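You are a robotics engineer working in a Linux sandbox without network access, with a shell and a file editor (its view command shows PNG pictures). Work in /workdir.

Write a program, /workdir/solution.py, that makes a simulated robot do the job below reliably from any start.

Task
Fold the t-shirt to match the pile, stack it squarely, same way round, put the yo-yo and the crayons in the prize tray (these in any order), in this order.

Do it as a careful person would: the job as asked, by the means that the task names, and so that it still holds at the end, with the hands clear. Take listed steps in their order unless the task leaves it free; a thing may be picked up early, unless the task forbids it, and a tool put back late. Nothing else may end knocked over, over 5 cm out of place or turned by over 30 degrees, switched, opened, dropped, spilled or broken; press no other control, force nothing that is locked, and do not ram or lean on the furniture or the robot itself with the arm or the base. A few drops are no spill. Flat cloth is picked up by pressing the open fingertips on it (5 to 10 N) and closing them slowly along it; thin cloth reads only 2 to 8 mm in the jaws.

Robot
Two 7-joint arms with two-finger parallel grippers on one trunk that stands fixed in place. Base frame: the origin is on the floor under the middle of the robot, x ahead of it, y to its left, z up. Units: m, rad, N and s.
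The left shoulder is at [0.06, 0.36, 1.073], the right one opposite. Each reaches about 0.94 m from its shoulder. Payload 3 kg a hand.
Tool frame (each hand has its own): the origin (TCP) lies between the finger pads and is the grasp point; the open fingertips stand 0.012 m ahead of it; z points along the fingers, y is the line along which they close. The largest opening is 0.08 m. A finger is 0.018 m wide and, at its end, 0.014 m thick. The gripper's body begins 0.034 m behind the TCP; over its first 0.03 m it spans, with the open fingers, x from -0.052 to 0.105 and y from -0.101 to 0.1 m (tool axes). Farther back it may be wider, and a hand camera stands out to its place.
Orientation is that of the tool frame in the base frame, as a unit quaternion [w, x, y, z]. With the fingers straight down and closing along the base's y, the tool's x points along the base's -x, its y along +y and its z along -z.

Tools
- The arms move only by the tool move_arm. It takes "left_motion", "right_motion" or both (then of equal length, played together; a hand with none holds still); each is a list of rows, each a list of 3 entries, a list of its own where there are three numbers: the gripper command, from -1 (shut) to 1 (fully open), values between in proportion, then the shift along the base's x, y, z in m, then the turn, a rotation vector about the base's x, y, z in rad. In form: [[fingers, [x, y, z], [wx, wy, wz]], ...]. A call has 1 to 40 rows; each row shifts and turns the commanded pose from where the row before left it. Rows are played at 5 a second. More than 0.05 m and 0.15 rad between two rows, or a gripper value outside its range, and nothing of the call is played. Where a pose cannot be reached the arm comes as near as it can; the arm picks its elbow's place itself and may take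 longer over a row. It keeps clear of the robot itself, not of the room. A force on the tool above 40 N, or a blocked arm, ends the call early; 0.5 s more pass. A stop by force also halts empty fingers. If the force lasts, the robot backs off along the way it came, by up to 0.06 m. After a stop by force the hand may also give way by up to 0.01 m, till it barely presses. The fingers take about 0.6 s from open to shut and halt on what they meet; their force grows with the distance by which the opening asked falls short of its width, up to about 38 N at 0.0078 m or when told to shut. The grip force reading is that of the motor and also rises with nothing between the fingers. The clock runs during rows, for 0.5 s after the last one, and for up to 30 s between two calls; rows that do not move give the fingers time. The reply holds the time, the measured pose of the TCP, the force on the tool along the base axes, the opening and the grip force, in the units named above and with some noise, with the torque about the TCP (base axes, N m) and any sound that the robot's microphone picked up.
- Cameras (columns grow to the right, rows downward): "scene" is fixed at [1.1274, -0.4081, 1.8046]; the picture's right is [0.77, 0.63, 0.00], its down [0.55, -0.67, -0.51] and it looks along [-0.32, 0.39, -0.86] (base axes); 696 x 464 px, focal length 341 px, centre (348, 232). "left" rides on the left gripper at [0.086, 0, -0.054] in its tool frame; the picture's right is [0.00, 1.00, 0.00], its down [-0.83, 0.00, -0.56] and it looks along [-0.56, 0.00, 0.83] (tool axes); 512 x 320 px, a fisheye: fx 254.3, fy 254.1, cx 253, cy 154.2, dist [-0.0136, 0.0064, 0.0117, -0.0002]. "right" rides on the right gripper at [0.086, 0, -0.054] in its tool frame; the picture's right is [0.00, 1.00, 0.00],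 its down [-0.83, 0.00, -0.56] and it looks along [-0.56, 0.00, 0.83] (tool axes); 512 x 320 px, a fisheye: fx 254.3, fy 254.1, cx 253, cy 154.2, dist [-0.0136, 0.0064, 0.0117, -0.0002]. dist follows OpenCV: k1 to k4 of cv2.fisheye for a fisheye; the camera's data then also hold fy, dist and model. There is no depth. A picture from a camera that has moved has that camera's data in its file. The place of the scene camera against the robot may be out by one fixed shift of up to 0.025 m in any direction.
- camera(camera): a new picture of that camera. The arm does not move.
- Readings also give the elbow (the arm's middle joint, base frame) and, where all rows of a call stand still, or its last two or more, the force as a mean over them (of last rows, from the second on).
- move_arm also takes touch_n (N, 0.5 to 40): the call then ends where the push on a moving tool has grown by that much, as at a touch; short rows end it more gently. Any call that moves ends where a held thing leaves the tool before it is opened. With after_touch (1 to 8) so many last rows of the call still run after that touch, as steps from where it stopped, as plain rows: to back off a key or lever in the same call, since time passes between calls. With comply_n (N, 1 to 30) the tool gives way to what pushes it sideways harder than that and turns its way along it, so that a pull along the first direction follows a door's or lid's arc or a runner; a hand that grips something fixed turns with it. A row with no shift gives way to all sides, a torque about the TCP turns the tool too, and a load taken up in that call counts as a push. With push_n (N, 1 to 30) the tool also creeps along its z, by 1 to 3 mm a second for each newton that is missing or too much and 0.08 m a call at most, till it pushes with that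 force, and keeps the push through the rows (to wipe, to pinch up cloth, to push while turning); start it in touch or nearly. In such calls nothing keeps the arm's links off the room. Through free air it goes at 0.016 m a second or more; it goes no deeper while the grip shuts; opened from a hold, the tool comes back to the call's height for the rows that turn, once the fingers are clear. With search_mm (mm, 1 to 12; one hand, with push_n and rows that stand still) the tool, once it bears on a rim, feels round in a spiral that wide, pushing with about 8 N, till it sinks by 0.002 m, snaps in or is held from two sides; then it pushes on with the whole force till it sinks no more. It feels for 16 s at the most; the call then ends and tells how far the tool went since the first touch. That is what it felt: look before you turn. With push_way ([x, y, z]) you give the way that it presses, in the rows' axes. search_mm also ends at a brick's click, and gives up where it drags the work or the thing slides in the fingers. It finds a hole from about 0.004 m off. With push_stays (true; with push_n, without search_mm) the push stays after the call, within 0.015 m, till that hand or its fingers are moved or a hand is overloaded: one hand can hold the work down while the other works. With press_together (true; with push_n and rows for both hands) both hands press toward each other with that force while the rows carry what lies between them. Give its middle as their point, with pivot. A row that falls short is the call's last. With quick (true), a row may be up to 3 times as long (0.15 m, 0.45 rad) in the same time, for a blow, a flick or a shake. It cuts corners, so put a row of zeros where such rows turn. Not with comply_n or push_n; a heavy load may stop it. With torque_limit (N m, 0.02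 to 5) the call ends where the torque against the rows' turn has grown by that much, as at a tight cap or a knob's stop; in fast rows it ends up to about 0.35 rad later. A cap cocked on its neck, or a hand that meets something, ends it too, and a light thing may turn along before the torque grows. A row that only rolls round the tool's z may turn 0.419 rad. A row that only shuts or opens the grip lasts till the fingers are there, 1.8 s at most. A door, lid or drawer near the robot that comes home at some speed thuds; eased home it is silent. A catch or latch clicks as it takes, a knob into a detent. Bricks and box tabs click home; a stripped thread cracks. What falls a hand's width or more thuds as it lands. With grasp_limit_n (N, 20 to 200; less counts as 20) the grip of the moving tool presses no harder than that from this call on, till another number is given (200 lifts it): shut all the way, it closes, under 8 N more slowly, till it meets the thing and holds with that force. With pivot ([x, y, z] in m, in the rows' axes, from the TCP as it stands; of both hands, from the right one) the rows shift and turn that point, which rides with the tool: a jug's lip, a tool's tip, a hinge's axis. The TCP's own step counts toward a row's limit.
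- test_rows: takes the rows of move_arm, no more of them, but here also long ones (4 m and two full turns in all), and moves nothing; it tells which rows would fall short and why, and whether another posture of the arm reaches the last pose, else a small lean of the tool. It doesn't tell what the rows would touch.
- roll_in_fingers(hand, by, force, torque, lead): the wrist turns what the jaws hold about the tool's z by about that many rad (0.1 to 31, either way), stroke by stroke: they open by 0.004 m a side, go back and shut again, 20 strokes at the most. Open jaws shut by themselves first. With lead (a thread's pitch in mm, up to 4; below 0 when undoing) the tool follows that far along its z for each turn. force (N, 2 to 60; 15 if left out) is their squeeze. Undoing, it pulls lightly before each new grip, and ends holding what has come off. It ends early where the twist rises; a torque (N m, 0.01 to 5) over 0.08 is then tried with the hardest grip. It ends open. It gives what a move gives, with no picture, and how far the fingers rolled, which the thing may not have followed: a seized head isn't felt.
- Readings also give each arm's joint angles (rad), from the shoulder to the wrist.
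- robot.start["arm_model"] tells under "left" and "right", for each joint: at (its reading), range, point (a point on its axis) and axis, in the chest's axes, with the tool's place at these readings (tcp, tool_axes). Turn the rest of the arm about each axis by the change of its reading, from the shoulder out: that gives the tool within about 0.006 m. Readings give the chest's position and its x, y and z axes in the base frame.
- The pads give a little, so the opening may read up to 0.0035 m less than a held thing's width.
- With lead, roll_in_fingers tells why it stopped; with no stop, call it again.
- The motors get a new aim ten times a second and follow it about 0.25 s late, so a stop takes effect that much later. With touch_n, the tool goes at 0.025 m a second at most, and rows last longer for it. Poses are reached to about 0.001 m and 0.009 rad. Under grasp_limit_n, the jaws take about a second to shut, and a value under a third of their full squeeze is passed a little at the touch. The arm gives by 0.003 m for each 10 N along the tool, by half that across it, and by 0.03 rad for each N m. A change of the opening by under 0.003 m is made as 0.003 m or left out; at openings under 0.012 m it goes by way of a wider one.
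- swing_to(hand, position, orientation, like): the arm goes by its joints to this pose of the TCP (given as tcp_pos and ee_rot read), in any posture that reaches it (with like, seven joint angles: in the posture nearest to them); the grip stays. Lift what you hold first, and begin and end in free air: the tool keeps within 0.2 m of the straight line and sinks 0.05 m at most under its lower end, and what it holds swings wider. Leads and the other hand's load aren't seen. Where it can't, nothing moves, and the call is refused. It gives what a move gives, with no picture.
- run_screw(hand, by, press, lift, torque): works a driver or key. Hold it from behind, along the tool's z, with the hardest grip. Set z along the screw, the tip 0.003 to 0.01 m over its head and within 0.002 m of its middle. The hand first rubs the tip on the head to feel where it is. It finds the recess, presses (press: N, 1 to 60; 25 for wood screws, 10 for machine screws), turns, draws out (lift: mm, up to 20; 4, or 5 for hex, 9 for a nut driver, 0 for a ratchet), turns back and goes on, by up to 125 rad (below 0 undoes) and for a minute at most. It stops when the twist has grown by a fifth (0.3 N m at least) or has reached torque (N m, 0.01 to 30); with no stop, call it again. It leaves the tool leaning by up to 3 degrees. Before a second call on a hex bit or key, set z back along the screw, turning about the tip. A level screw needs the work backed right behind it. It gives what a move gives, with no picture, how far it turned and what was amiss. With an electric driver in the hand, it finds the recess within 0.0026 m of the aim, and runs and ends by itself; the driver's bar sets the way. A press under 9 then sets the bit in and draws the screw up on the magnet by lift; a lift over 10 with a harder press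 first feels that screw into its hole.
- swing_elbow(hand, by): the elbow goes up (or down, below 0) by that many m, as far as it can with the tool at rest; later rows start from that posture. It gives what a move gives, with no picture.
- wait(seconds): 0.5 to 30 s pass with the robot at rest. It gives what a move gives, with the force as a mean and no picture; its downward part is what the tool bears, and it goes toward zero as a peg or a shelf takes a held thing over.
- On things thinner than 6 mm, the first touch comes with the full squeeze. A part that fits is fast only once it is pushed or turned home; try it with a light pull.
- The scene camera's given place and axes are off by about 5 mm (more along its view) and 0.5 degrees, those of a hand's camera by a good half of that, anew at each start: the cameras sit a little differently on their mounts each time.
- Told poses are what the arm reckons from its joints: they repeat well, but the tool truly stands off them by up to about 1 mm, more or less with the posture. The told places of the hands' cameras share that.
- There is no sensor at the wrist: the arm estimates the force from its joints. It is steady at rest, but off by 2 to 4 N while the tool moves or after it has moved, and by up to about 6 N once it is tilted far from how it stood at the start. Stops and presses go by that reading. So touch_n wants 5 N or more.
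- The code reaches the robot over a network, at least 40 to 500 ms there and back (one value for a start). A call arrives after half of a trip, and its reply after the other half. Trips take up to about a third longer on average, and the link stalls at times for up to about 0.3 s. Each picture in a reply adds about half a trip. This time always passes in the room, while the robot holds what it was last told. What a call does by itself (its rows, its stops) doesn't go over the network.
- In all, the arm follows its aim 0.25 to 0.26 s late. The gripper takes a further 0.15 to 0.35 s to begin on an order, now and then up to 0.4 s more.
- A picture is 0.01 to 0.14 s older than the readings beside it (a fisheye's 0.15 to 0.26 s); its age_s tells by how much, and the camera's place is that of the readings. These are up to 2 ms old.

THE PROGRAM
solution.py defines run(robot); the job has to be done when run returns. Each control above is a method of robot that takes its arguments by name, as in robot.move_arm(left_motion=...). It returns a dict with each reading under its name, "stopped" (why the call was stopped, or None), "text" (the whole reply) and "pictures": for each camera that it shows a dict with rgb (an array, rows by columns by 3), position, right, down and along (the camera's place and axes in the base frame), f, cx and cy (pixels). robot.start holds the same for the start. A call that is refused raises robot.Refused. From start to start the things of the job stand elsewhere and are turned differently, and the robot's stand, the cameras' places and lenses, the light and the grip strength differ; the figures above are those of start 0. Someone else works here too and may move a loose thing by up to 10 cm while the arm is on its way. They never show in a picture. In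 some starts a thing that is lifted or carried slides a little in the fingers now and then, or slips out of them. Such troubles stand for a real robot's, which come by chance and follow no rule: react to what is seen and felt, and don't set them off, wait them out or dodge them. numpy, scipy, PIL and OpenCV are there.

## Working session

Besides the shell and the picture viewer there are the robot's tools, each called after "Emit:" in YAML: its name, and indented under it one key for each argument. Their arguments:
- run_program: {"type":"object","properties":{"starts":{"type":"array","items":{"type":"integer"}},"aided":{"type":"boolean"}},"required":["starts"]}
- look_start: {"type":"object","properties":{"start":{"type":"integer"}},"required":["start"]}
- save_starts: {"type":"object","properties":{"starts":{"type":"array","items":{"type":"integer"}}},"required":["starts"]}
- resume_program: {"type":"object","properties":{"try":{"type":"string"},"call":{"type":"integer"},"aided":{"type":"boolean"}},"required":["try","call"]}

Start 0 reads:
clock: 0.0
left_tcp_pos: [0.3026, 0.7031, 0.9987]
left_ee_rot: [0.0, 0.0, 1.0, 0.0]
left_contact_force: [0.0, 0.0, 0.0]
left_torque: [0.0, 0.0, 0.0]
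left_gripper_width: 0.0799
left_grasp_force: 0.0
left_joint angles: [-0.972, -0.284, 0.017, 2.583, 0.007, 0.841, -0.96]
left_elbow: [0.0561, 0.351, 1.3992]
right_tcp_pos: [0.4071, -0.0579, 1.0704]
right_ee_rot: [0.001, 0.002, 1.0, 0.0]
right_contact_force: [0.0, 0.0, 0.0]
right_torque: [0.0, 0.0, 0.0]
right_gripper_width: 0.0799
right_grasp_force: 0.1
right_joint angles: [0.546, -0.264, 0.162, 2.358, 0.047, 1.044, 0.682]
right_elbow: [0.05, -0.3501, 1.399]
chest position: [-0.0, 0.0, 1.0731]
chest axes: [[1.0, 0.0, 0.0], [0.0, 1.0, 0.0], [0.0, 0.0, 1.0]]
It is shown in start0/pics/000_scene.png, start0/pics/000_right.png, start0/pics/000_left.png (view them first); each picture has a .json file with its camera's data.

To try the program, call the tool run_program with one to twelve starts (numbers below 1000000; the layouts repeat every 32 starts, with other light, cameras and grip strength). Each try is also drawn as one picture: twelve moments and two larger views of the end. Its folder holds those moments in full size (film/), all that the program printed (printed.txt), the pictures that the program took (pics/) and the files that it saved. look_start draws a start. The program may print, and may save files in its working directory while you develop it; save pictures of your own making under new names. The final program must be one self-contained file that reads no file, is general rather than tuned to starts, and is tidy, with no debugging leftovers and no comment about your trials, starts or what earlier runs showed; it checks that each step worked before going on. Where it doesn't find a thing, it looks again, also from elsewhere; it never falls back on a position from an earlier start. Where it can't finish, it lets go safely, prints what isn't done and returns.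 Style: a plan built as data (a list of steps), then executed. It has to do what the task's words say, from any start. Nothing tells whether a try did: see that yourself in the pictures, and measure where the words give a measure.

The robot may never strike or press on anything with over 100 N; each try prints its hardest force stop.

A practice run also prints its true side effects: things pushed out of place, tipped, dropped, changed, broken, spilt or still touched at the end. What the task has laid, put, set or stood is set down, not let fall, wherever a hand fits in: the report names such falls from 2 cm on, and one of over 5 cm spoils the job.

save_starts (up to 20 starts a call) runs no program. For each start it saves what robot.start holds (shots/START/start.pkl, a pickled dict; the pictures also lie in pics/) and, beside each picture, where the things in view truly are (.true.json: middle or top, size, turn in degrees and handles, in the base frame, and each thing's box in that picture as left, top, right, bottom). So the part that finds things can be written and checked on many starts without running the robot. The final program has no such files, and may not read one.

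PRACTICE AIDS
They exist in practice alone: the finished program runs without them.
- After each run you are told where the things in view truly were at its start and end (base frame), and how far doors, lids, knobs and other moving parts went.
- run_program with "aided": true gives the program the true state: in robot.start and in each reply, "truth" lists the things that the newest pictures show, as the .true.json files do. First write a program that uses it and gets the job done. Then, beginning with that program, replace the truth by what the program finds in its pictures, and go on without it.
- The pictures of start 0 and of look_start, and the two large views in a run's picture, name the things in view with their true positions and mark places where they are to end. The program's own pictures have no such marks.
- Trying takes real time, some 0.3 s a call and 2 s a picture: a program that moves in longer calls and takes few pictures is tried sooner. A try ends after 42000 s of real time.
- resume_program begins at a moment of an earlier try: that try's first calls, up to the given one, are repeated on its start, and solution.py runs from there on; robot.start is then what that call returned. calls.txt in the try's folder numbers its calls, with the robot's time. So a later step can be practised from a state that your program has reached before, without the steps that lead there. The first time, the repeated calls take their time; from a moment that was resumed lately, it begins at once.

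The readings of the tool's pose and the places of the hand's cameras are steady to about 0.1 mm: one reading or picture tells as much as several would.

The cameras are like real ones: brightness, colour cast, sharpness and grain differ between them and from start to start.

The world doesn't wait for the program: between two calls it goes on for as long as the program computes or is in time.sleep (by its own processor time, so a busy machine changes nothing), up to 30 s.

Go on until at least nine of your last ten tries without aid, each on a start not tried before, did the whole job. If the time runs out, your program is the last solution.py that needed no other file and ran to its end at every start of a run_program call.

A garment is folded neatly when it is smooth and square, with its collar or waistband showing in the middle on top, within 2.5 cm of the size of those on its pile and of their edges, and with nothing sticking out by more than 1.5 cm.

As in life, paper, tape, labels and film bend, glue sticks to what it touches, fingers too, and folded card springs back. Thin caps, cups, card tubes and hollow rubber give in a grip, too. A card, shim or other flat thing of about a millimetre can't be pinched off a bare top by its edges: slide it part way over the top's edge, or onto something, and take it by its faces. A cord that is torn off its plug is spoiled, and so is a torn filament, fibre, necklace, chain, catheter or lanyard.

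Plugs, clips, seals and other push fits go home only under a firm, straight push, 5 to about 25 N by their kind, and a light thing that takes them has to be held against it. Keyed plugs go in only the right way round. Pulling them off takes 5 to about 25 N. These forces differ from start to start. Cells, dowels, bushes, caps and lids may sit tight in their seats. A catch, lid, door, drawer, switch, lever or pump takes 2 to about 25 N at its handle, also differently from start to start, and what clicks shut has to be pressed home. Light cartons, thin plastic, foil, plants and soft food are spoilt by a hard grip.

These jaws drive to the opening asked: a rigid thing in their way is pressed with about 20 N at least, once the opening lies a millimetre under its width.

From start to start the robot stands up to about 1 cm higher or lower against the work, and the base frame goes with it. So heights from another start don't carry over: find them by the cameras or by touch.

```bash
cd /workdir && ls -laR . | head -50 && cat start0/pics/*.json; nproc; free -g; python3 -c "import cv2, scipy, numpy; print(cv2.__version__, scipy.__version__, numpy.__version__)"; pip list 2>/dev/null | head -80
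```

```text
.:
total 16
drwxr-xr-x  4 agent agent 4096 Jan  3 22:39 .
drwxr-xr-x 22 root  root  4096 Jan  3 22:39 ..
drwxr-xr-x  2 agent agent 4096 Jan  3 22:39 pics
drwxr-xr-x  3 agent agent 4096 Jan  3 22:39 start0

./pics:
total 8
drwxr-xr-x 2 agent agent 4096 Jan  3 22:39 .
drwxr-xr-x 4 agent agent 4096 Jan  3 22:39 ..

./start0:
total 12
drwxr-xr-x 3 agent agent 4096 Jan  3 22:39 .
drwxr-xr-x 4 agent agent 4096 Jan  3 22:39 ..
drwxr-xr-x 2 agent agent 4096 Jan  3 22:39 pics

./start0/pics:
total 904
drwxr-xr-x 2 agent agent   4096 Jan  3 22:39 .
drwxr-xr-x 3 agent agent   4096 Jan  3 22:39 ..
-rw-r--r-- 1 agent agent    274 Jan  1  1970 000_left.json
-rw-r--r-- 1 agent agent 222174 Jan  1  1970 000_left.png
-rw-r--r-- 1 agent agent    275 Jan  1  1970 000_right.json
-rw-r--r-- 1 agent agent 198593 Jan  1  1970 000_right.png
-rw-r--r-- 1 agent agent    197 Jan  1  1970 000_scene.json
-rw-r--r-- 1 agent agent 477471 Jan  1  1970 000_scene.png
{"position": [0.2159, 0.7017, 1.0532], "right": [-0.0005, 1.0, -0.0011], "down": [0.8277, 0.0011, 0.5612], "along": [0.5612, -0.0005, -0.8277], "f": 254.3, "cx": 253.0, "cy": 154.2, "fy": 254.1, "dist": [-0.0136, 0.0064, 0.0117, -0.0002], "model": "fisheye", "age_s": 0.212}{"position": [0.3209, -0.0581, 1.1235], "right": [0.0024, 1.0, -0.0024], "down": [0.8269, -0.0007, 0.5624], "along": [0.5624, -0.0034, -0.8269], "f": 254.3, "cx": 253.0, "cy": 154.2, "fy": 254.1, "dist": [-0.0136, 0.0064, 0.0117, -0.0002], "model": "fisheye", "age_s": 0.226}{"position": [1.1274, -0.4081, 1.8046], "right": [0.7736, 0.6337, 0.0], "down": [0.5452, -0.6655, -0.5098], "along": [-0.323, 0.3944, -0.8603], "f": 340.6, "cx": 348.0, "cy": 232.0, "age_s": 0.085}2
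               total        used        free      shared  buff/cache   available
Mem:               3           0           3           0           0           3
Swap:              0           0           0
4.12.0 1.16.1 2.3.5
```

View /workdir/start0/pics/000_scene.png

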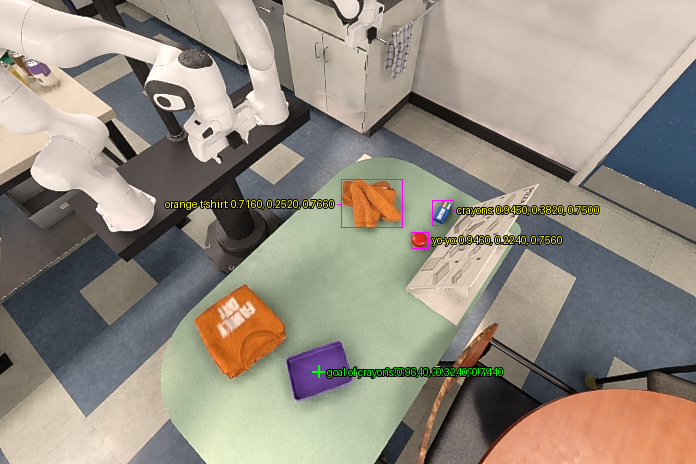

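View /workdir/start0/pics/000_right.png

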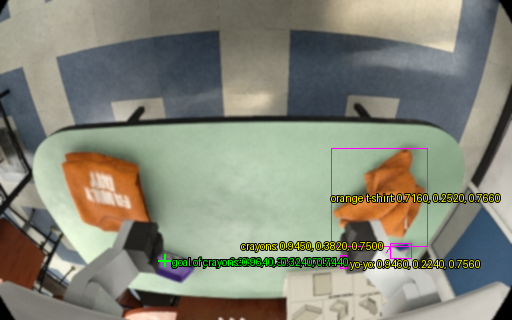

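View /workdir/start0/pics/000_left.png

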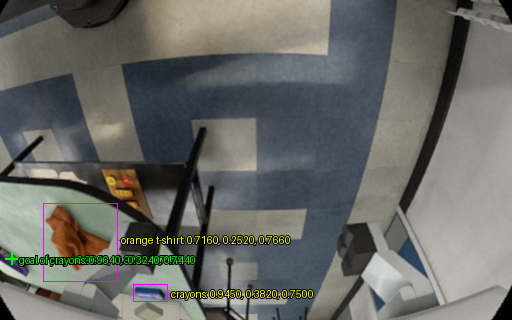

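Emit:
save_starts:
  starts: [0,1,2,3,4,5,6,7,8,9,10,11,12,13,14,15,16,17,18,19]

```text
shots/0: start.pkl, pics/000_scene.true.json, pics/000_right.true.json, pics/000_left.true.json
shots/1: start.pkl, pics/000_scene.true.json, pics/000_right.true.json, pics/000_left.true.json
shots/2: start.pkl, pics/000_scene.true.json, pics/000_right.true.json, pics/000_left.true.json
shots/3: start.pkl, pics/000_scene.true.json, pics/000_right.true.json, pics/000_left.true.json
shots/4: start.pkl, pics/000_scene.true.json, pics/000_right.true.json, pics/000_left.true.json
shots/5: start.pkl, pics/000_scene.true.json, pics/000_right.true.json, pics/000_left.true.json
shots/6: start.pkl, pics/000_scene.true.json, pics/000_right.true.json, pics/000_left.true.json
shots/7: start.pkl, pics/000_scene.true.json, pics/000_right.true.json, pics/000_left.true.json
shots/8: start.pkl, pics/000_scene.true.json, pics/000_right.true.json, pics/000_left.true.json
shots/9: start.pkl, pics/000_scene.true.json, pics/000_right.true.json, pics/000_left.true.json
shots/10: start.pkl, pics/000_scene.true.json, pics/000_right.true.json, pics/000_left.true.json
shots/11: start.pkl, pics/000_scene.true.json, pics/000_right.true.json, pics/000_left.true.json
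shots/12: start.pkl, pics/000_scene.true.json, pics/000_right.true.json, pics/000_left.true.json
shots/13: start.pkl, pics/000_scene.true.json, pics/000_right.true.json, pics/000_left.true.json
shots/14: start.pkl, pics/000_scene.true.json, pics/000_right.true.json, pics/000_left.true.json
shots/15: start.pkl, pics/000_scene.true.json, pics/000_right.true.json, pics/000_left.true.json
shots/16: start.pkl, pics/000_scene.true.json, pics/000_right.true.json, pics/000_left.true.json
shots/17: start.pkl, pics/000_scene.true.json, pics/000_right.true.json, pics/000_left.true.json
shots/18: start.pkl, pics/000_scene.true.json, pics/000_right.true.json, pics/000_left.true.json
shots/19: start.pkl, pics/000_scene.true.json, pics/000_right.true.json, pics/000_left.true.json
```

```bash
cd /workdir && mkdir -p tmp && python3 -c "
import cv2,numpy as np
for b in range(0,20,6):
    ims=[cv2.imread(f'shots/{i}/pics/000_scene.png') if i<20 else np.zeros((464,696,3),np.uint8) for i in range(b,b+6)]
    for i,im in enumerate(ims): cv2.putText(im,str(b+i),(5,25),0,0.8,(0,0,255),2)
    cv2.imwrite(f'tmp/m{b}.png',np.vstack([np.hstack(ims[j:j+2]) for j in (0,2,4)]))
"
```

```text
(no output)
```

View /workdir/tmp/m0.png

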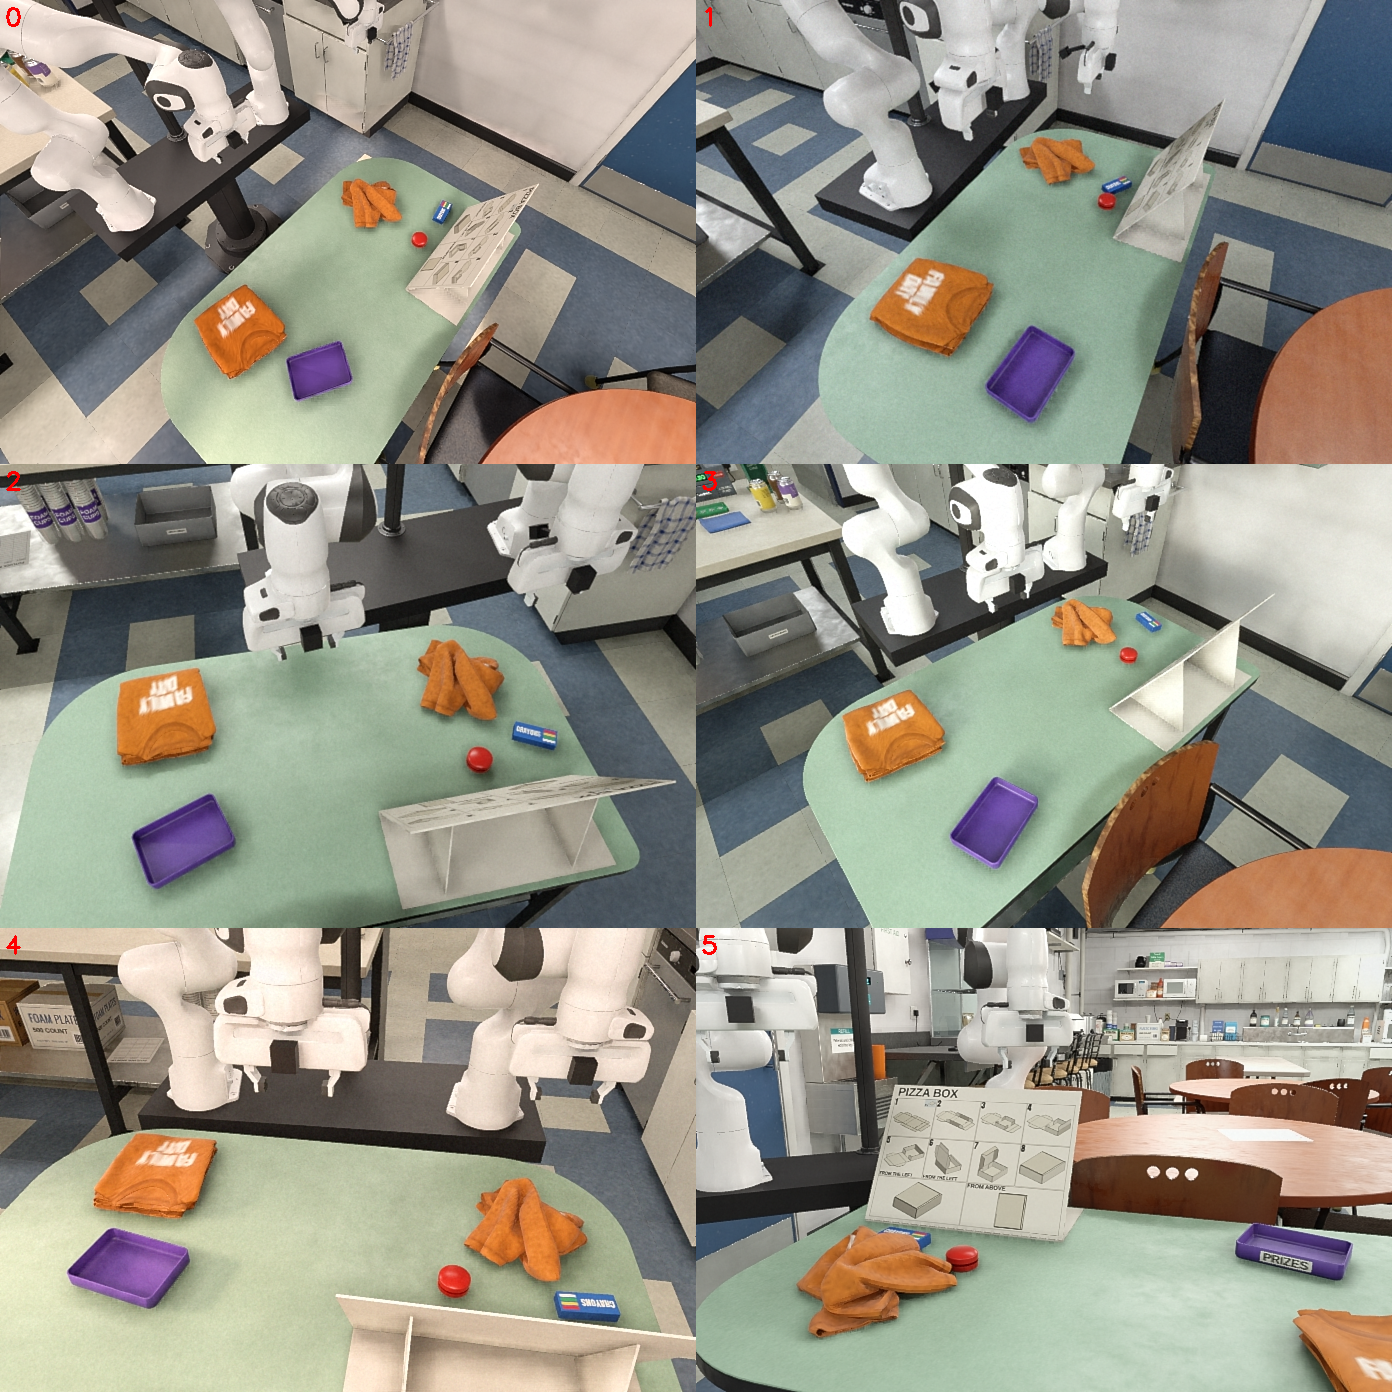

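View /workdir/tmp/m6.png

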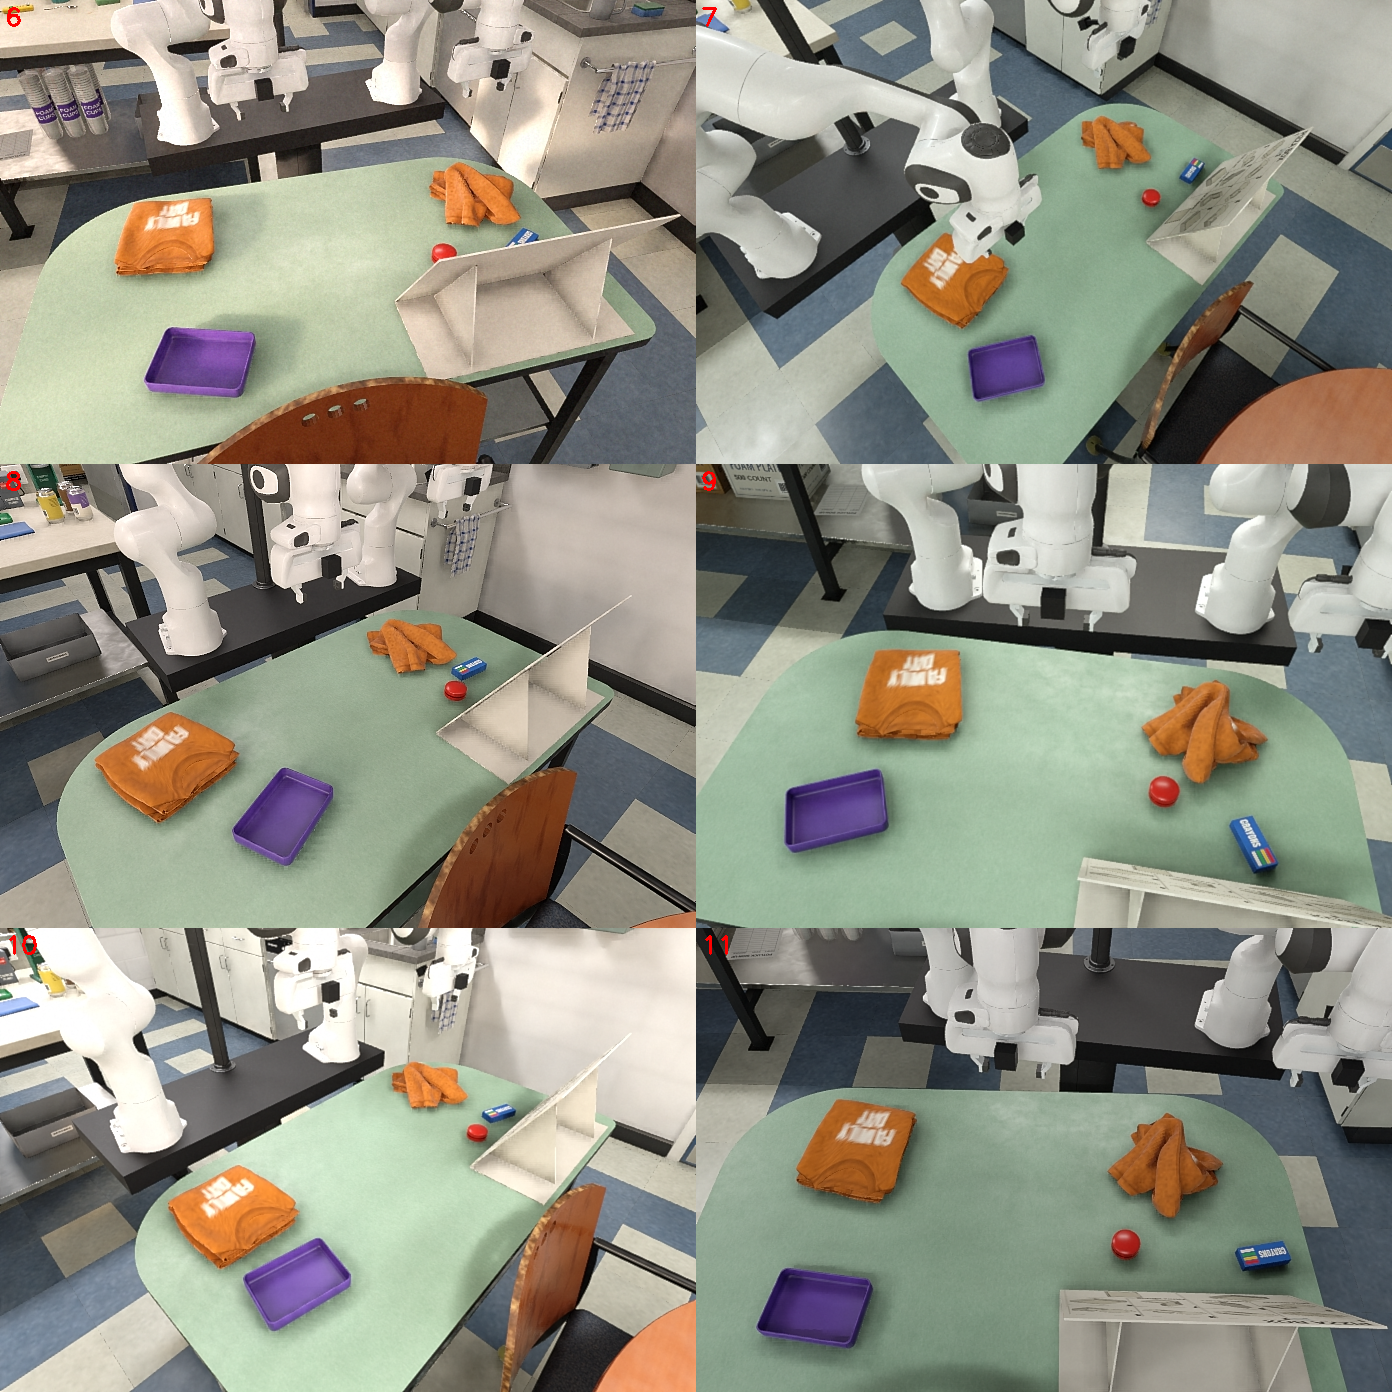

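View /workdir/tmp/m12.png

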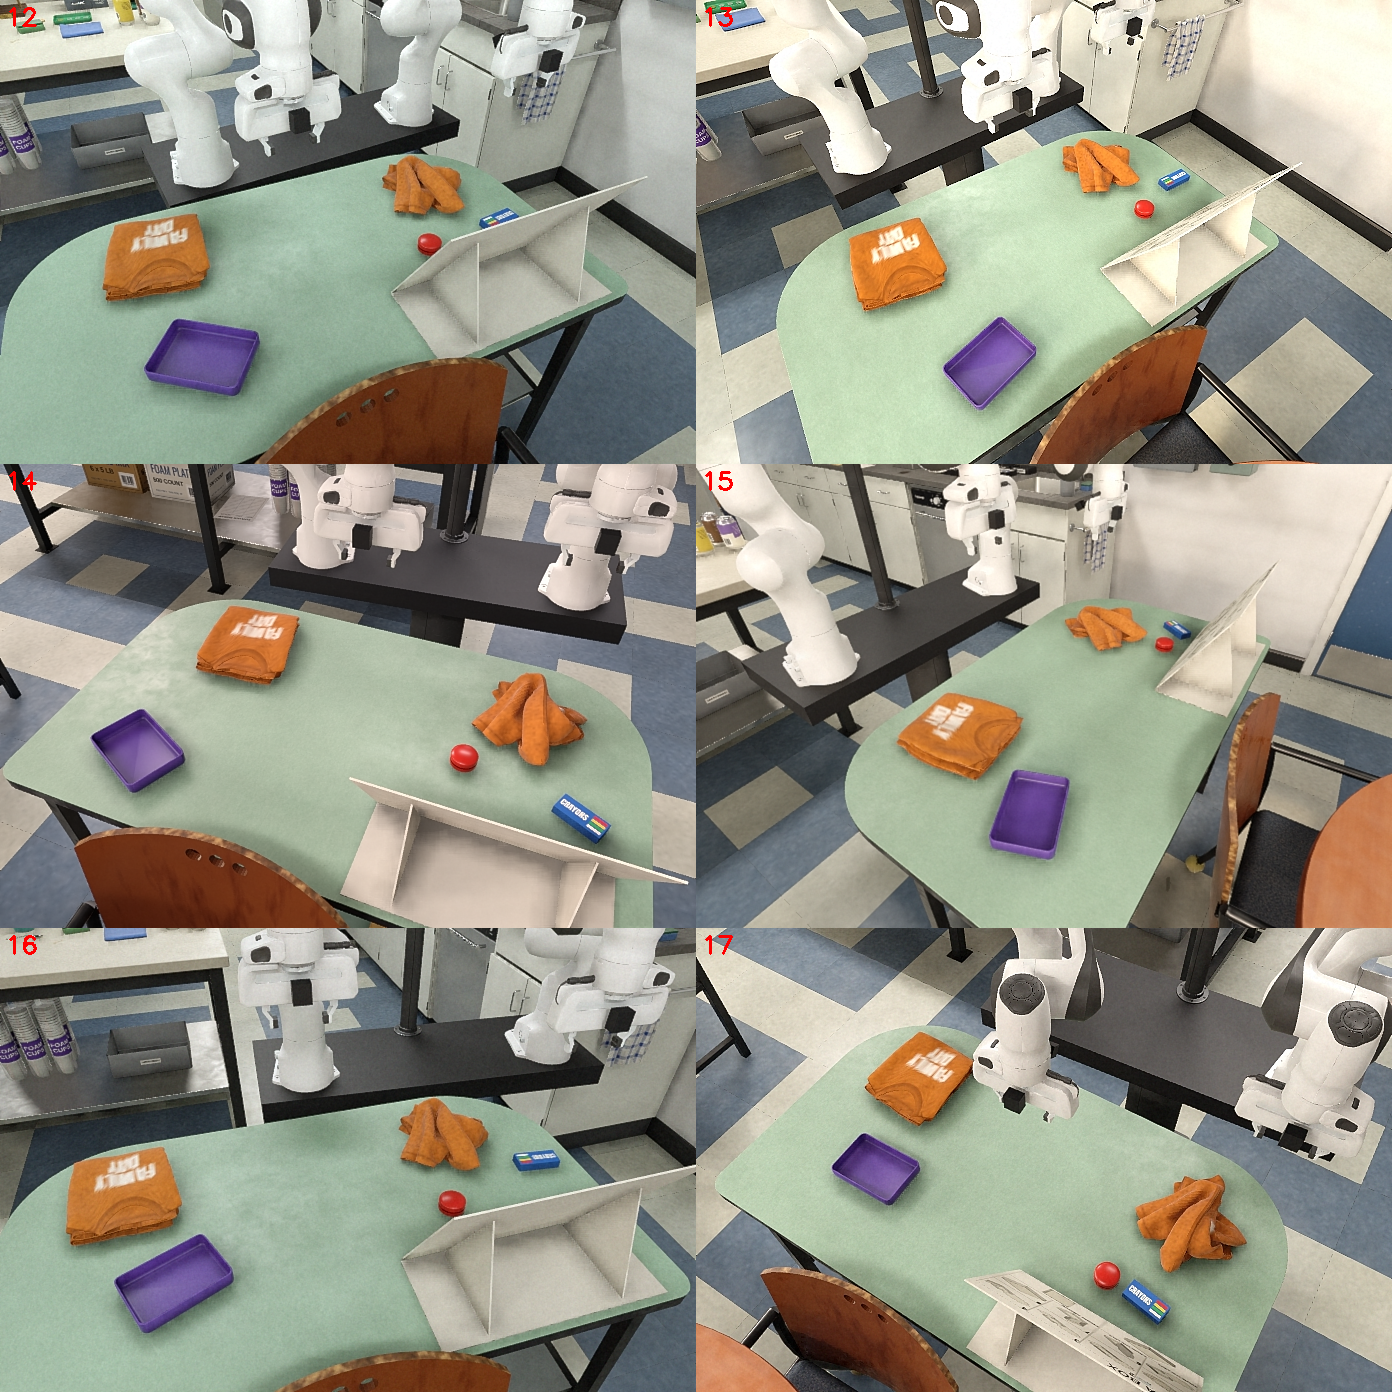

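Emit:
save_starts:
  starts: [20,21,22,23,24,25,26,27,28,29,30,31]

```text
shots/20: start.pkl, pics/000_scene.true.json, pics/000_right.true.json, pics/000_left.true.json
shots/21: start.pkl, pics/000_scene.true.json, pics/000_right.true.json, pics/000_left.true.json
shots/22: start.pkl, pics/000_scene.true.json, pics/000_right.true.json, pics/000_left.true.json
shots/23: start.pkl, pics/000_scene.true.json, pics/000_right.true.json, pics/000_left.true.json
shots/24: start.pkl, pics/000_scene.true.json, pics/000_right.true.json, pics/000_left.true.json
shots/25: start.pkl, pics/000_scene.true.json, pics/000_right.true.json, pics/000_left.true.json
shots/26: start.pkl, pics/000_scene.true.json, pics/000_right.true.json, pics/000_left.true.json
shots/27: start.pkl, pics/000_scene.true.json, pics/000_right.true.json, pics/000_left.true.json
shots/28: start.pkl, pics/000_scene.true.json, pics/000_right.true.json, pics/000_left.true.json
shots/29: start.pkl, pics/000_scene.true.json, pics/000_right.true.json, pics/000_left.true.json
shots/30: start.pkl, pics/000_scene.true.json, pics/000_right.true.json, pics/000_left.true.json
shots/31: start.pkl, pics/000_scene.true.json, pics/000_right.true.json, pics/000_left.true.json
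```

```bash
cd /workdir && python3 -c "
import cv2,numpy as np
ims=[cv2.resize(cv2.imread(f'shots/{i}/pics/000_scene.png'),None,fx=0.6,fy=0.6,interpolation=cv2.INTER_AREA) for i in list(range(18,32))+[5]]
for i,im in enumerate(ims): cv2.putText(im,str(18+i),(5,25),0,0.8,(0,0,255),2)
cv2.imwrite(f'tmp/m18.png',np.vstack([np.hstack(ims[j:j+3]) for j in range(0,15,3)]))
import json,pickle
for i in range(32):
    T={}
    for c in ('scene','left','right'):
        for t in json.load(open(f'shots/{i}/pics/000_{c}.true.json'))['things']:
            n=t['name']
            if n.startswith('folded'):
                if n in T and T[n]['centre'][2]>t['centre'][2]: continue
            T[n]=t
    s=T['orange t-shirt']; c=np.array(s['centre']); n=np.array(s['neck'])-c
    def f(k):
        if k not in T: return '-'
        t=T[k]; p=t.get('centre',t.get('top'))
        return '(%.2f %.2f %d)'%(p[0],p[1],t['yaw'])
    oc=np.array(s['own_corners'])-c
    print(i,'shirt',c,int(np.degrees(np.arctan2(n[1],n[0]))),np.round(np.linalg.norm(oc,axis=1),2),'yo',f('yo-yo'),'cr',f('crayons'),'tray',f('tray'),'pile',f('folded orange t-shirt'),'leaf',f('pizza box leaflet'), [k for k in T if k not in ('yo-yo','crayons','tray','folded orange t-shirt','pizza box leaflet','orange t-shirt')])
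"
```

```text
0 shirt [0.716 0.252 0.766] 126 [0.06 0.04 0.04 0.15] yo (0.95 0.22 -23) cr (0.94 0.38 99) tray (0.96 -0.32 -122) pile - leaf - []
1 shirt [ 0.424 -0.016  0.757] 127 [0.06 0.05 0.04 0.15] yo (0.64 -0.16 -6) cr (0.65 -0.07 55) tray (0.66 -0.73 -99) pile (0.37 -0.67 -86) leaf (0.81 -0.08 -93) []
2 shirt [ 0.472 -0.061  0.759] 133 [0.06 0.04 0.04 0.15] yo (0.68 -0.12 78) cr (0.66 0.02 54) tray (0.67 -0.75 -76) pile (0.35 -0.75 -90) leaf (0.84 -0.17 -97) []
3 shirt [0.458 0.085 0.774] 131 [0.06 0.04 0.04 0.15] yo (0.66 0.08 154) cr (0.58 0.27 -11) tray (0.87 -0.55 -68) pile (0.50 -0.62 -93) leaf - []
4 shirt [0.477 0.407 0.766] 137 [0.06 0.04 0.04 0.15] yo (0.62 0.26 -100) cr (0.64 0.47 -88) tray (0.65 -0.29 -103) pile - leaf (0.82 0.31 -92) []
5 shirt [ 0.754 -0.092  0.759] -85 [0.06 0.05 0.04 0.15] yo (0.74 0.05 29) cr (0.59 -0.02 44) tray (0.92 0.59 32) pile - leaf (0.50 0.15 51) []
6 shirt [0.687 0.275 0.772] 143 [0.06 0.05 0.04 0.15] yo (0.85 0.09 -92) cr (0.87 0.28 -63) tray (0.93 -0.45 -116) pile (0.56 -0.47 -102) leaf - []
7 shirt [0.464 0.617 0.76 ] 130 [0.06 0.05 0.04 0.15] yo (0.69 0.51 -89) cr (0.72 0.69 95) tray (0.73 -0.15 -123) pile (0.46 -0.08 -77) leaf - ['prize tray']
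8 shirt [0.491 0.104 0.77 ] 147 [0.06 0.05 0.04 0.15] yo (0.71 0.04 98) cr (0.66 0.15 -95) tray (0.75 -0.49 -65) pile - leaf - []
9 shirt [0.452 0.266 0.773] 117 [0.06 0.05 0.04 0.15] yo (0.60 0.18 102) cr (0.68 0.33 21) tray (0.71 -0.40 -67) pile - leaf (0.85 0.25 -93) []
10 shirt [0.454 0.37  0.763] 130 [0.06 0.04 0.04 0.15] yo (0.70 0.25 -78) cr (0.69 0.39 -109) tray (0.71 -0.39 -101) pile - leaf (0.84 0.34 -89) []
11 shirt [0.526 0.204 0.763] 130 [0.06 0.04 0.04 0.15] yo (0.72 0.12 -153) cr (0.71 0.38 -72) tray (0.93 -0.41 -90) pile - leaf - []
12 shirt [0.453 0.114 0.773] 134 [0.06 0.04 0.04 0.15] yo (0.64 -0.02 123) cr (0.65 0.19 -90) tray (0.68 -0.56 -132) pile (0.37 -0.56 -103) leaf (0.83 0.03 -96) ['prize tray']
13 shirt [0.556 0.213 0.768] 141 [0.06 0.04 0.04 0.15] yo (0.77 0.18 54) cr (0.74 0.35 -96) tray (0.88 -0.41 -81) pile - leaf - []
14 shirt [0.583 0.274 0.77 ] 135 [0.06 0.04 0.04 0.15] yo (0.73 0.15 26) cr (0.80 0.37 58) tray (0.89 -0.48 -121) pile (0.52 -0.39 -85) leaf - []
15 shirt [0.573 0.316 0.757] 137 [0.06 0.05 0.04 0.15] yo (0.77 0.33 35) cr (0.76 0.45 150) tray (0.82 -0.40 -66) pile (0.56 -0.32 -77) leaf - []
16 shirt [ 0.412 -0.084  0.769] 138 [0.06 0.04 0.04 0.15] yo (0.62 -0.15 154) cr (0.53 0.09 -93) tray (0.70 -0.68 -62) pile - leaf (0.81 -0.07 -86) []
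17 shirt [0.52  0.259 0.758] 125 [0.06 0.05 0.04 0.15] yo (0.71 0.14 -6) cr (0.72 0.24 76) tray (0.72 -0.43 -93) pile - leaf - []
18 shirt [0.472 0.361 0.758] 139 [0.06 0.04 0.04 0.15] yo (0.69 0.35 141) cr (0.60 0.51 -98) tray (0.87 -0.32 -88) pile - leaf - []
19 shirt [0.467 0.15  0.769] 129 [0.06 0.05 0.04 0.15] yo (0.66 0.10 -107) cr (0.69 0.22 -69) tray (0.76 -0.48 -118) pile - leaf (0.85 0.17 -88) []
20 shirt [0.414 0.112 0.775] 123 [0.06 0.04 0.04 0.15] yo (0.59 0.07 97) cr (0.65 0.24 -56) tray (0.77 -0.48 -80) pile - leaf (0.82 0.12 -90) []
21 shirt [0.581 0.139 0.77 ] 134 [0.06 0.04 0.04 0.15] yo (0.75 0.01 -65) cr (0.83 0.14 -95) tray (0.89 -0.49 -106) pile (0.55 -0.51 -78) leaf - []
22 shirt [0.499 0.168 0.776] 152 [0.06 0.04 0.04 0.15] yo (0.66 0.09 -77) cr (0.73 0.31 108) tray (0.71 -0.56 -82) pile (0.47 -0.49 -89) leaf (0.90 0.16 -91) []
23 shirt [0.447 0.537 0.757] 146 [0.06 0.04 0.04 0.15] yo (0.67 0.42 -123) cr (0.63 0.64 -12) tray (0.65 -0.07 -92) pile (0.43 -0.18 -86) leaf - ['prize tray']
24 shirt [0.435 0.237 0.763] 135 [0.06 0.04 0.04 0.15] yo (0.63 0.15 -92) cr (0.57 0.36 -52) tray (0.76 -0.46 -100) pile (0.48 -0.44 -90) leaf (0.83 0.21 -87) ['prize tray']
25 shirt [0.476 0.149 0.774] 135 [0.06 0.04 0.04 0.15] yo (0.72 0.10 -106) cr (0.69 0.32 -134) tray (0.81 -0.49 -89) pile (0.52 -0.46 -96) leaf - []
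26 shirt [0.43  0.127 0.761] 144 [0.06 0.04 0.04 0.15] yo (0.66 0.03 4) cr (0.58 0.25 4) tray (0.68 -0.55 -130) pile (0.37 -0.54 -87) leaf (0.82 0.05 -93) []
27 shirt [0.512 0.136 0.769] 143 [0.06 0.04 0.04 0.15] yo (0.74 0.08 6) cr (0.75 0.23 -76) tray (0.88 -0.60 -63) pile (0.59 -0.50 -83) leaf (0.91 0.14 -83) []
28 shirt [0.524 0.35  0.765] 132 [0.06 0.05 0.04 0.15] yo (0.62 0.21 -94) cr (0.67 0.44 -55) tray (0.68 -0.32 -113) pile - leaf - []
29 shirt [0.465 0.383 0.773] 135 [0.06 0.04 0.04 0.15] yo (0.63 0.24 -80) cr (0.64 0.46 -110) tray (0.76 -0.38 -105) pile - leaf (0.83 0.31 -89) []
30 shirt [0.459 0.268 0.759] 128 [0.06 0.04 0.04 0.15] yo (0.61 0.14 4) cr (0.62 0.37 -97) tray (0.68 -0.47 -112) pile (0.40 -0.46 -97) leaf (0.84 0.20 -93) ['prize tray']
31 shirt [0.547 0.121 0.76 ] 161 [0.06 0.04 0.04 0.15] yo (0.72 0.05 -60) cr (0.74 0.15 111) tray (0.92 -0.51 -101) pile - leaf - []
```

View /workdir/tmp/m18.png

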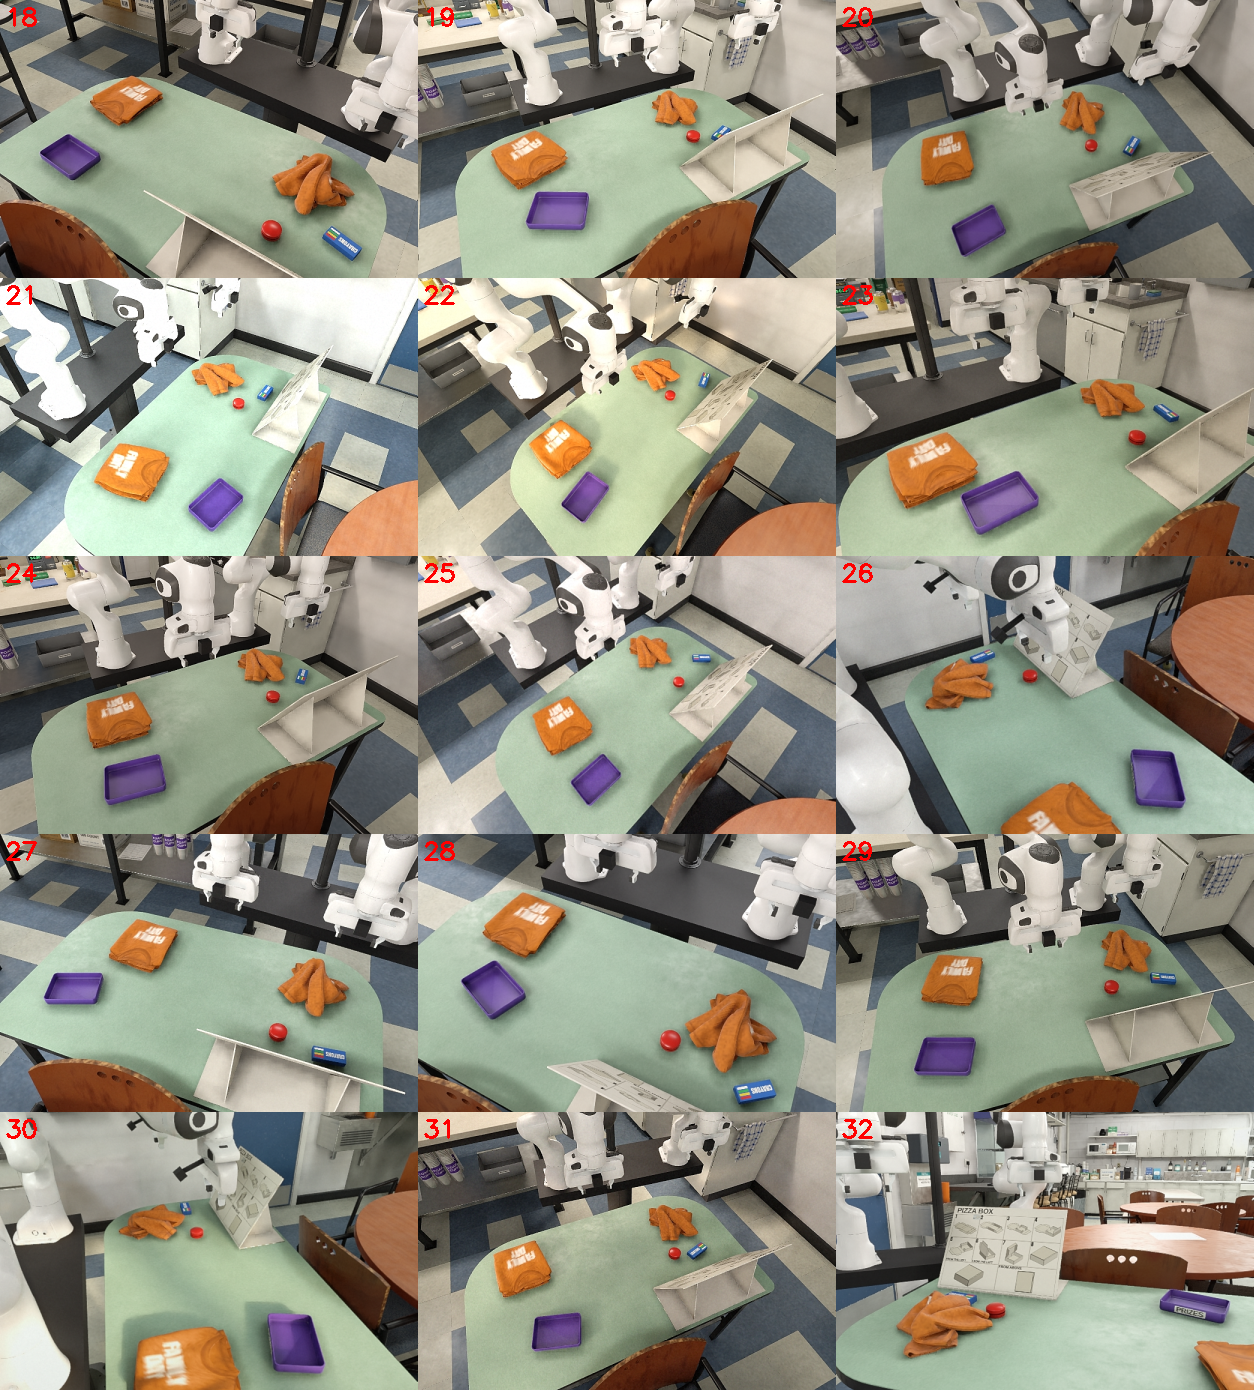

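```bash
mkdir -p /workdir/dev && cd /workdir && cat > dev/base0.py <<'EOF'
import time, pickle, os, sys
import numpy as np, cv2
from scipy.spatial.transform import Rotation as Rot

def rot(v): return Rot.from_rotvec(v).as_matrix()
DOWN = np.diag([-1., 1., -1.])
def down(yaw=0., pitch=0., roll=0.):
    return rot([0, 0, yaw]) @ rot([0, pitch, 0]) @ rot([roll,0,0]) @ DOWN

class Bot:
    def __init__(s, robot):
        s.r = robot; s.last = robot.start; s.n = 0
        s.grip = {h: (1. if robot.start[h+'_gripper_width']>0.07 else -1. if robot.start[h+'_grasp_force']>5 else robot.start[h+'_gripper_width']/0.04-1) for h in ('left','right')}
        s.t0 = time.time()
    def pos(s, h): return np.array(s.last[h + '_tcp_pos'])
    def R(s, h):
        w, x, y, z = s.last[h + '_ee_rot']; return Rot.from_quat([x, y, z, w]).as_matrix()
    def say(s, tag):
        d = s.last
        print('%-14s t=%.1f real=%.0f' % (tag, d['clock'], time.time() - s.t0), *[(h[0], d[h + '_tcp_pos'], d[h + '_contact_force'], d[h + '_gripper_width'], d[h + '_grasp_force']) for h in ('left', 'right')], d['stopped'], flush=True)
    def rows(s, tag='rows', **kw):
        s.last = s.r.move_arm(**kw); s.say(tag); return s.last
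    def go(s, speed=0.2, turn=0.6, hold=0, tag='go', **kw):
        goals = {h: kw.pop(h) for h in ('left', 'right') if h in kw}
        n = 1; d = {}
        for h, (p, R) in goals.items():
            dp = np.array(p) - s.pos(h) if p is not None else np.zeros(3)
            dr = Rot.from_matrix(R @ s.R(h).T).as_rotvec() if R is not None else np.zeros(3)
            d[h] = dp, dr
            n = max(n, int(np.ceil(np.linalg.norm(dp) / speed * 5)), int(np.ceil(np.linalg.norm(dr) / turn * 5)))
        allr = {h: [[s.grip[h], (dp / n).tolist(), (dr / n).tolist()]] * n + [[s.grip[h],[0,0,0],[0,0,0]]]*hold for h, (dp, dr) in d.items()}
        for i in range(0, n+hold, 40):
            s.rows(tag, **{h + '_motion': r[i:i+40] for h, r in allr.items()}, **kw)
            if s.last['stopped']: break
        return s.last
    def fingers(s, n=1, hold=0, **kw):
        goals = {h: kw.pop(h) for h in ('left', 'right') if h in kw}
        r = {h + '_motion': [[float(g), [0, 0, 0], [0, 0, 0]] for g in list(np.linspace(s.grip[h], v, n + 1)[1:])+[v]*hold] for h, v in goals.items()}
        s.grip.update(goals)
        return s.rows('fingers', **r, **kw)
    def look(s, cam, tag=''):
        d = s.r.camera(camera=cam)
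        p = d['pictures'][cam]
        tr = d.get('truth')
        s.n += 1
        pickle.dump(dict(p, truth=tr), open('p%03d_%s%s.pkl' % (s.n, cam, tag), 'wb'))
        sh = None
        if tr:
            try: sh = [t for t in tr if t['name'] == 'orange t-shirt']
            except Exception: sh = tr
        print('look', s.n, cam, tag, 'real=%.0f' % (time.time() - s.t0), sh, flush=True)
        return p
EOF
cat > dev/e1.py <<'EOF'
def run(robot):
    b = Bot(robot)
    print(os.getcwd(), robot.start.get('truth'))
    H = np.array([0.435, 0.237, 0.76]); P = np.array([0.48, -0.44, 0.77])
    def view(target, dist, yaw, pitch):
        R = down(yaw, pitch)
        al = R @ np.array([-0.56, 0, 0.83]); up = -R @ np.array([-0.83, 0, -0.56])
        v = al * np.cos(0.17) + up * np.sin(0.17)
        return target - v * dist - R @ np.array([0.086, 0, -0.054]), R
    b.go(left=view(H, 0.30, 0, 0.42), right=view(P, 0.30, 0, 0.42), hold=2)
    print(b.last.keys(), b.last['text'], list(b.last.get('pictures', {})))
    b.look('left'); b.look('right')
    b.go(left=view(H, 0.27, -1.2, 0.), right=view(P, 0.27, 1.2, -0.2), hold=2)
    b.look('left'); b.look('right')
    b.go(left=view(H, 0.27, 0, 0.), right=view(P, 0.27, 2.4, -0.2), hold=2)
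    b.look('left'); b.look('right')
    b.go(left=view(H, 0.27, 1.2, 0.), right=([0.45,-0.3,1.1], down(1.2)), hold=2)
    b.look('left')
    b.go(left=(H+[0,0,0.15], down()))
    b.go(left=([0.37,0.23,0.775], down()), speed=0.1)
    b.look('scene')
    b.fingers(left=-1, n=4)
    b.go(left=([0.40,0.15,1.25], down()), speed=0.15, hold=3)
    b.look('scene'); b.look('right'); b.look('left')
EOF
cat dev/base0.py dev/e1.py > solution.py; cat shots/24/pics/000_scene.true.json
```

```text
{"time_s": 0.0, "things": [{"name": "orange t-shirt", "centre": [0.435, 0.237, 0.763], "corners": [[0.568, 0.25, 0.766], [0.395, 0.351, 0.739], [0.287, 0.217, 0.745], [0.474, 0.114, 0.742]], "top_z": 0.817, "own_corners": [[0.461, 0.183, 0.742], [0.413, 0.207, 0.738], [0.468, 0.248, 0.738], [0.289, 0.229, 0.744]], "lies_open": 0.2, "neck": [0.395, 0.276, 0.738], "box": [396, 154, 475, 211]}, {"name": "yo-yo", "centre": [0.634, 0.146, 0.753], "size": [0.054, 0.054, 0.032], "yaw": -92.0, "tilt": 0, "foot_top_z": [0.737, 0.769], "box": [443, 224, 467, 245]}, {"name": "tray", "top": [0.759, -0.458, 0.741], "size": [0.164, 0.114], "yaw": -100.0}, {"name": "crayons", "centre": [0.572, 0.358, 0.747], "size": [0.092, 0.04, 0.02], "yaw": -52.0, "tilt": 0, "foot_top_z": [0.737, 0.757], "box": [492, 188, 514, 215]}, {"name": "pizza box leaflet", "centre": [0.83, 0.209, 0.869], "size": [0.42, 0.193, 0.265], "yaw": -87.0, "tilt": 0, "foot_top_z": [0.737, 1.002], "box": [429, 166, 664, 348]}, {"name": "folded orange t-shirt", "centre": [0.478, -0.444, 0.768], "size": [0.215, 0.244, 0.021], "yaw": -90.0, "tilt": 0, "foot_top_z": [0.757, 0.778], "box": [144, 226, 254, 316]}, {"name": "prize tray", "centre": [0.759, -0.458, 0.752], "size": [0.17, 0.12, 0.03], "yaw": -100.0, "tilt": 0, "foot_top_z": [0.737, 0.767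], "box": [173, 330, 278, 415]}, {"name": "folded orange t-shirt", "centre": [0.476, -0.455, 0.747], "size": [0.215, 0.244, 0.021], "yaw": -93.0, "tilt": 0, "foot_top_z": [0.735, 0.759], "box": [144, 271, 250, 321]}]}
```

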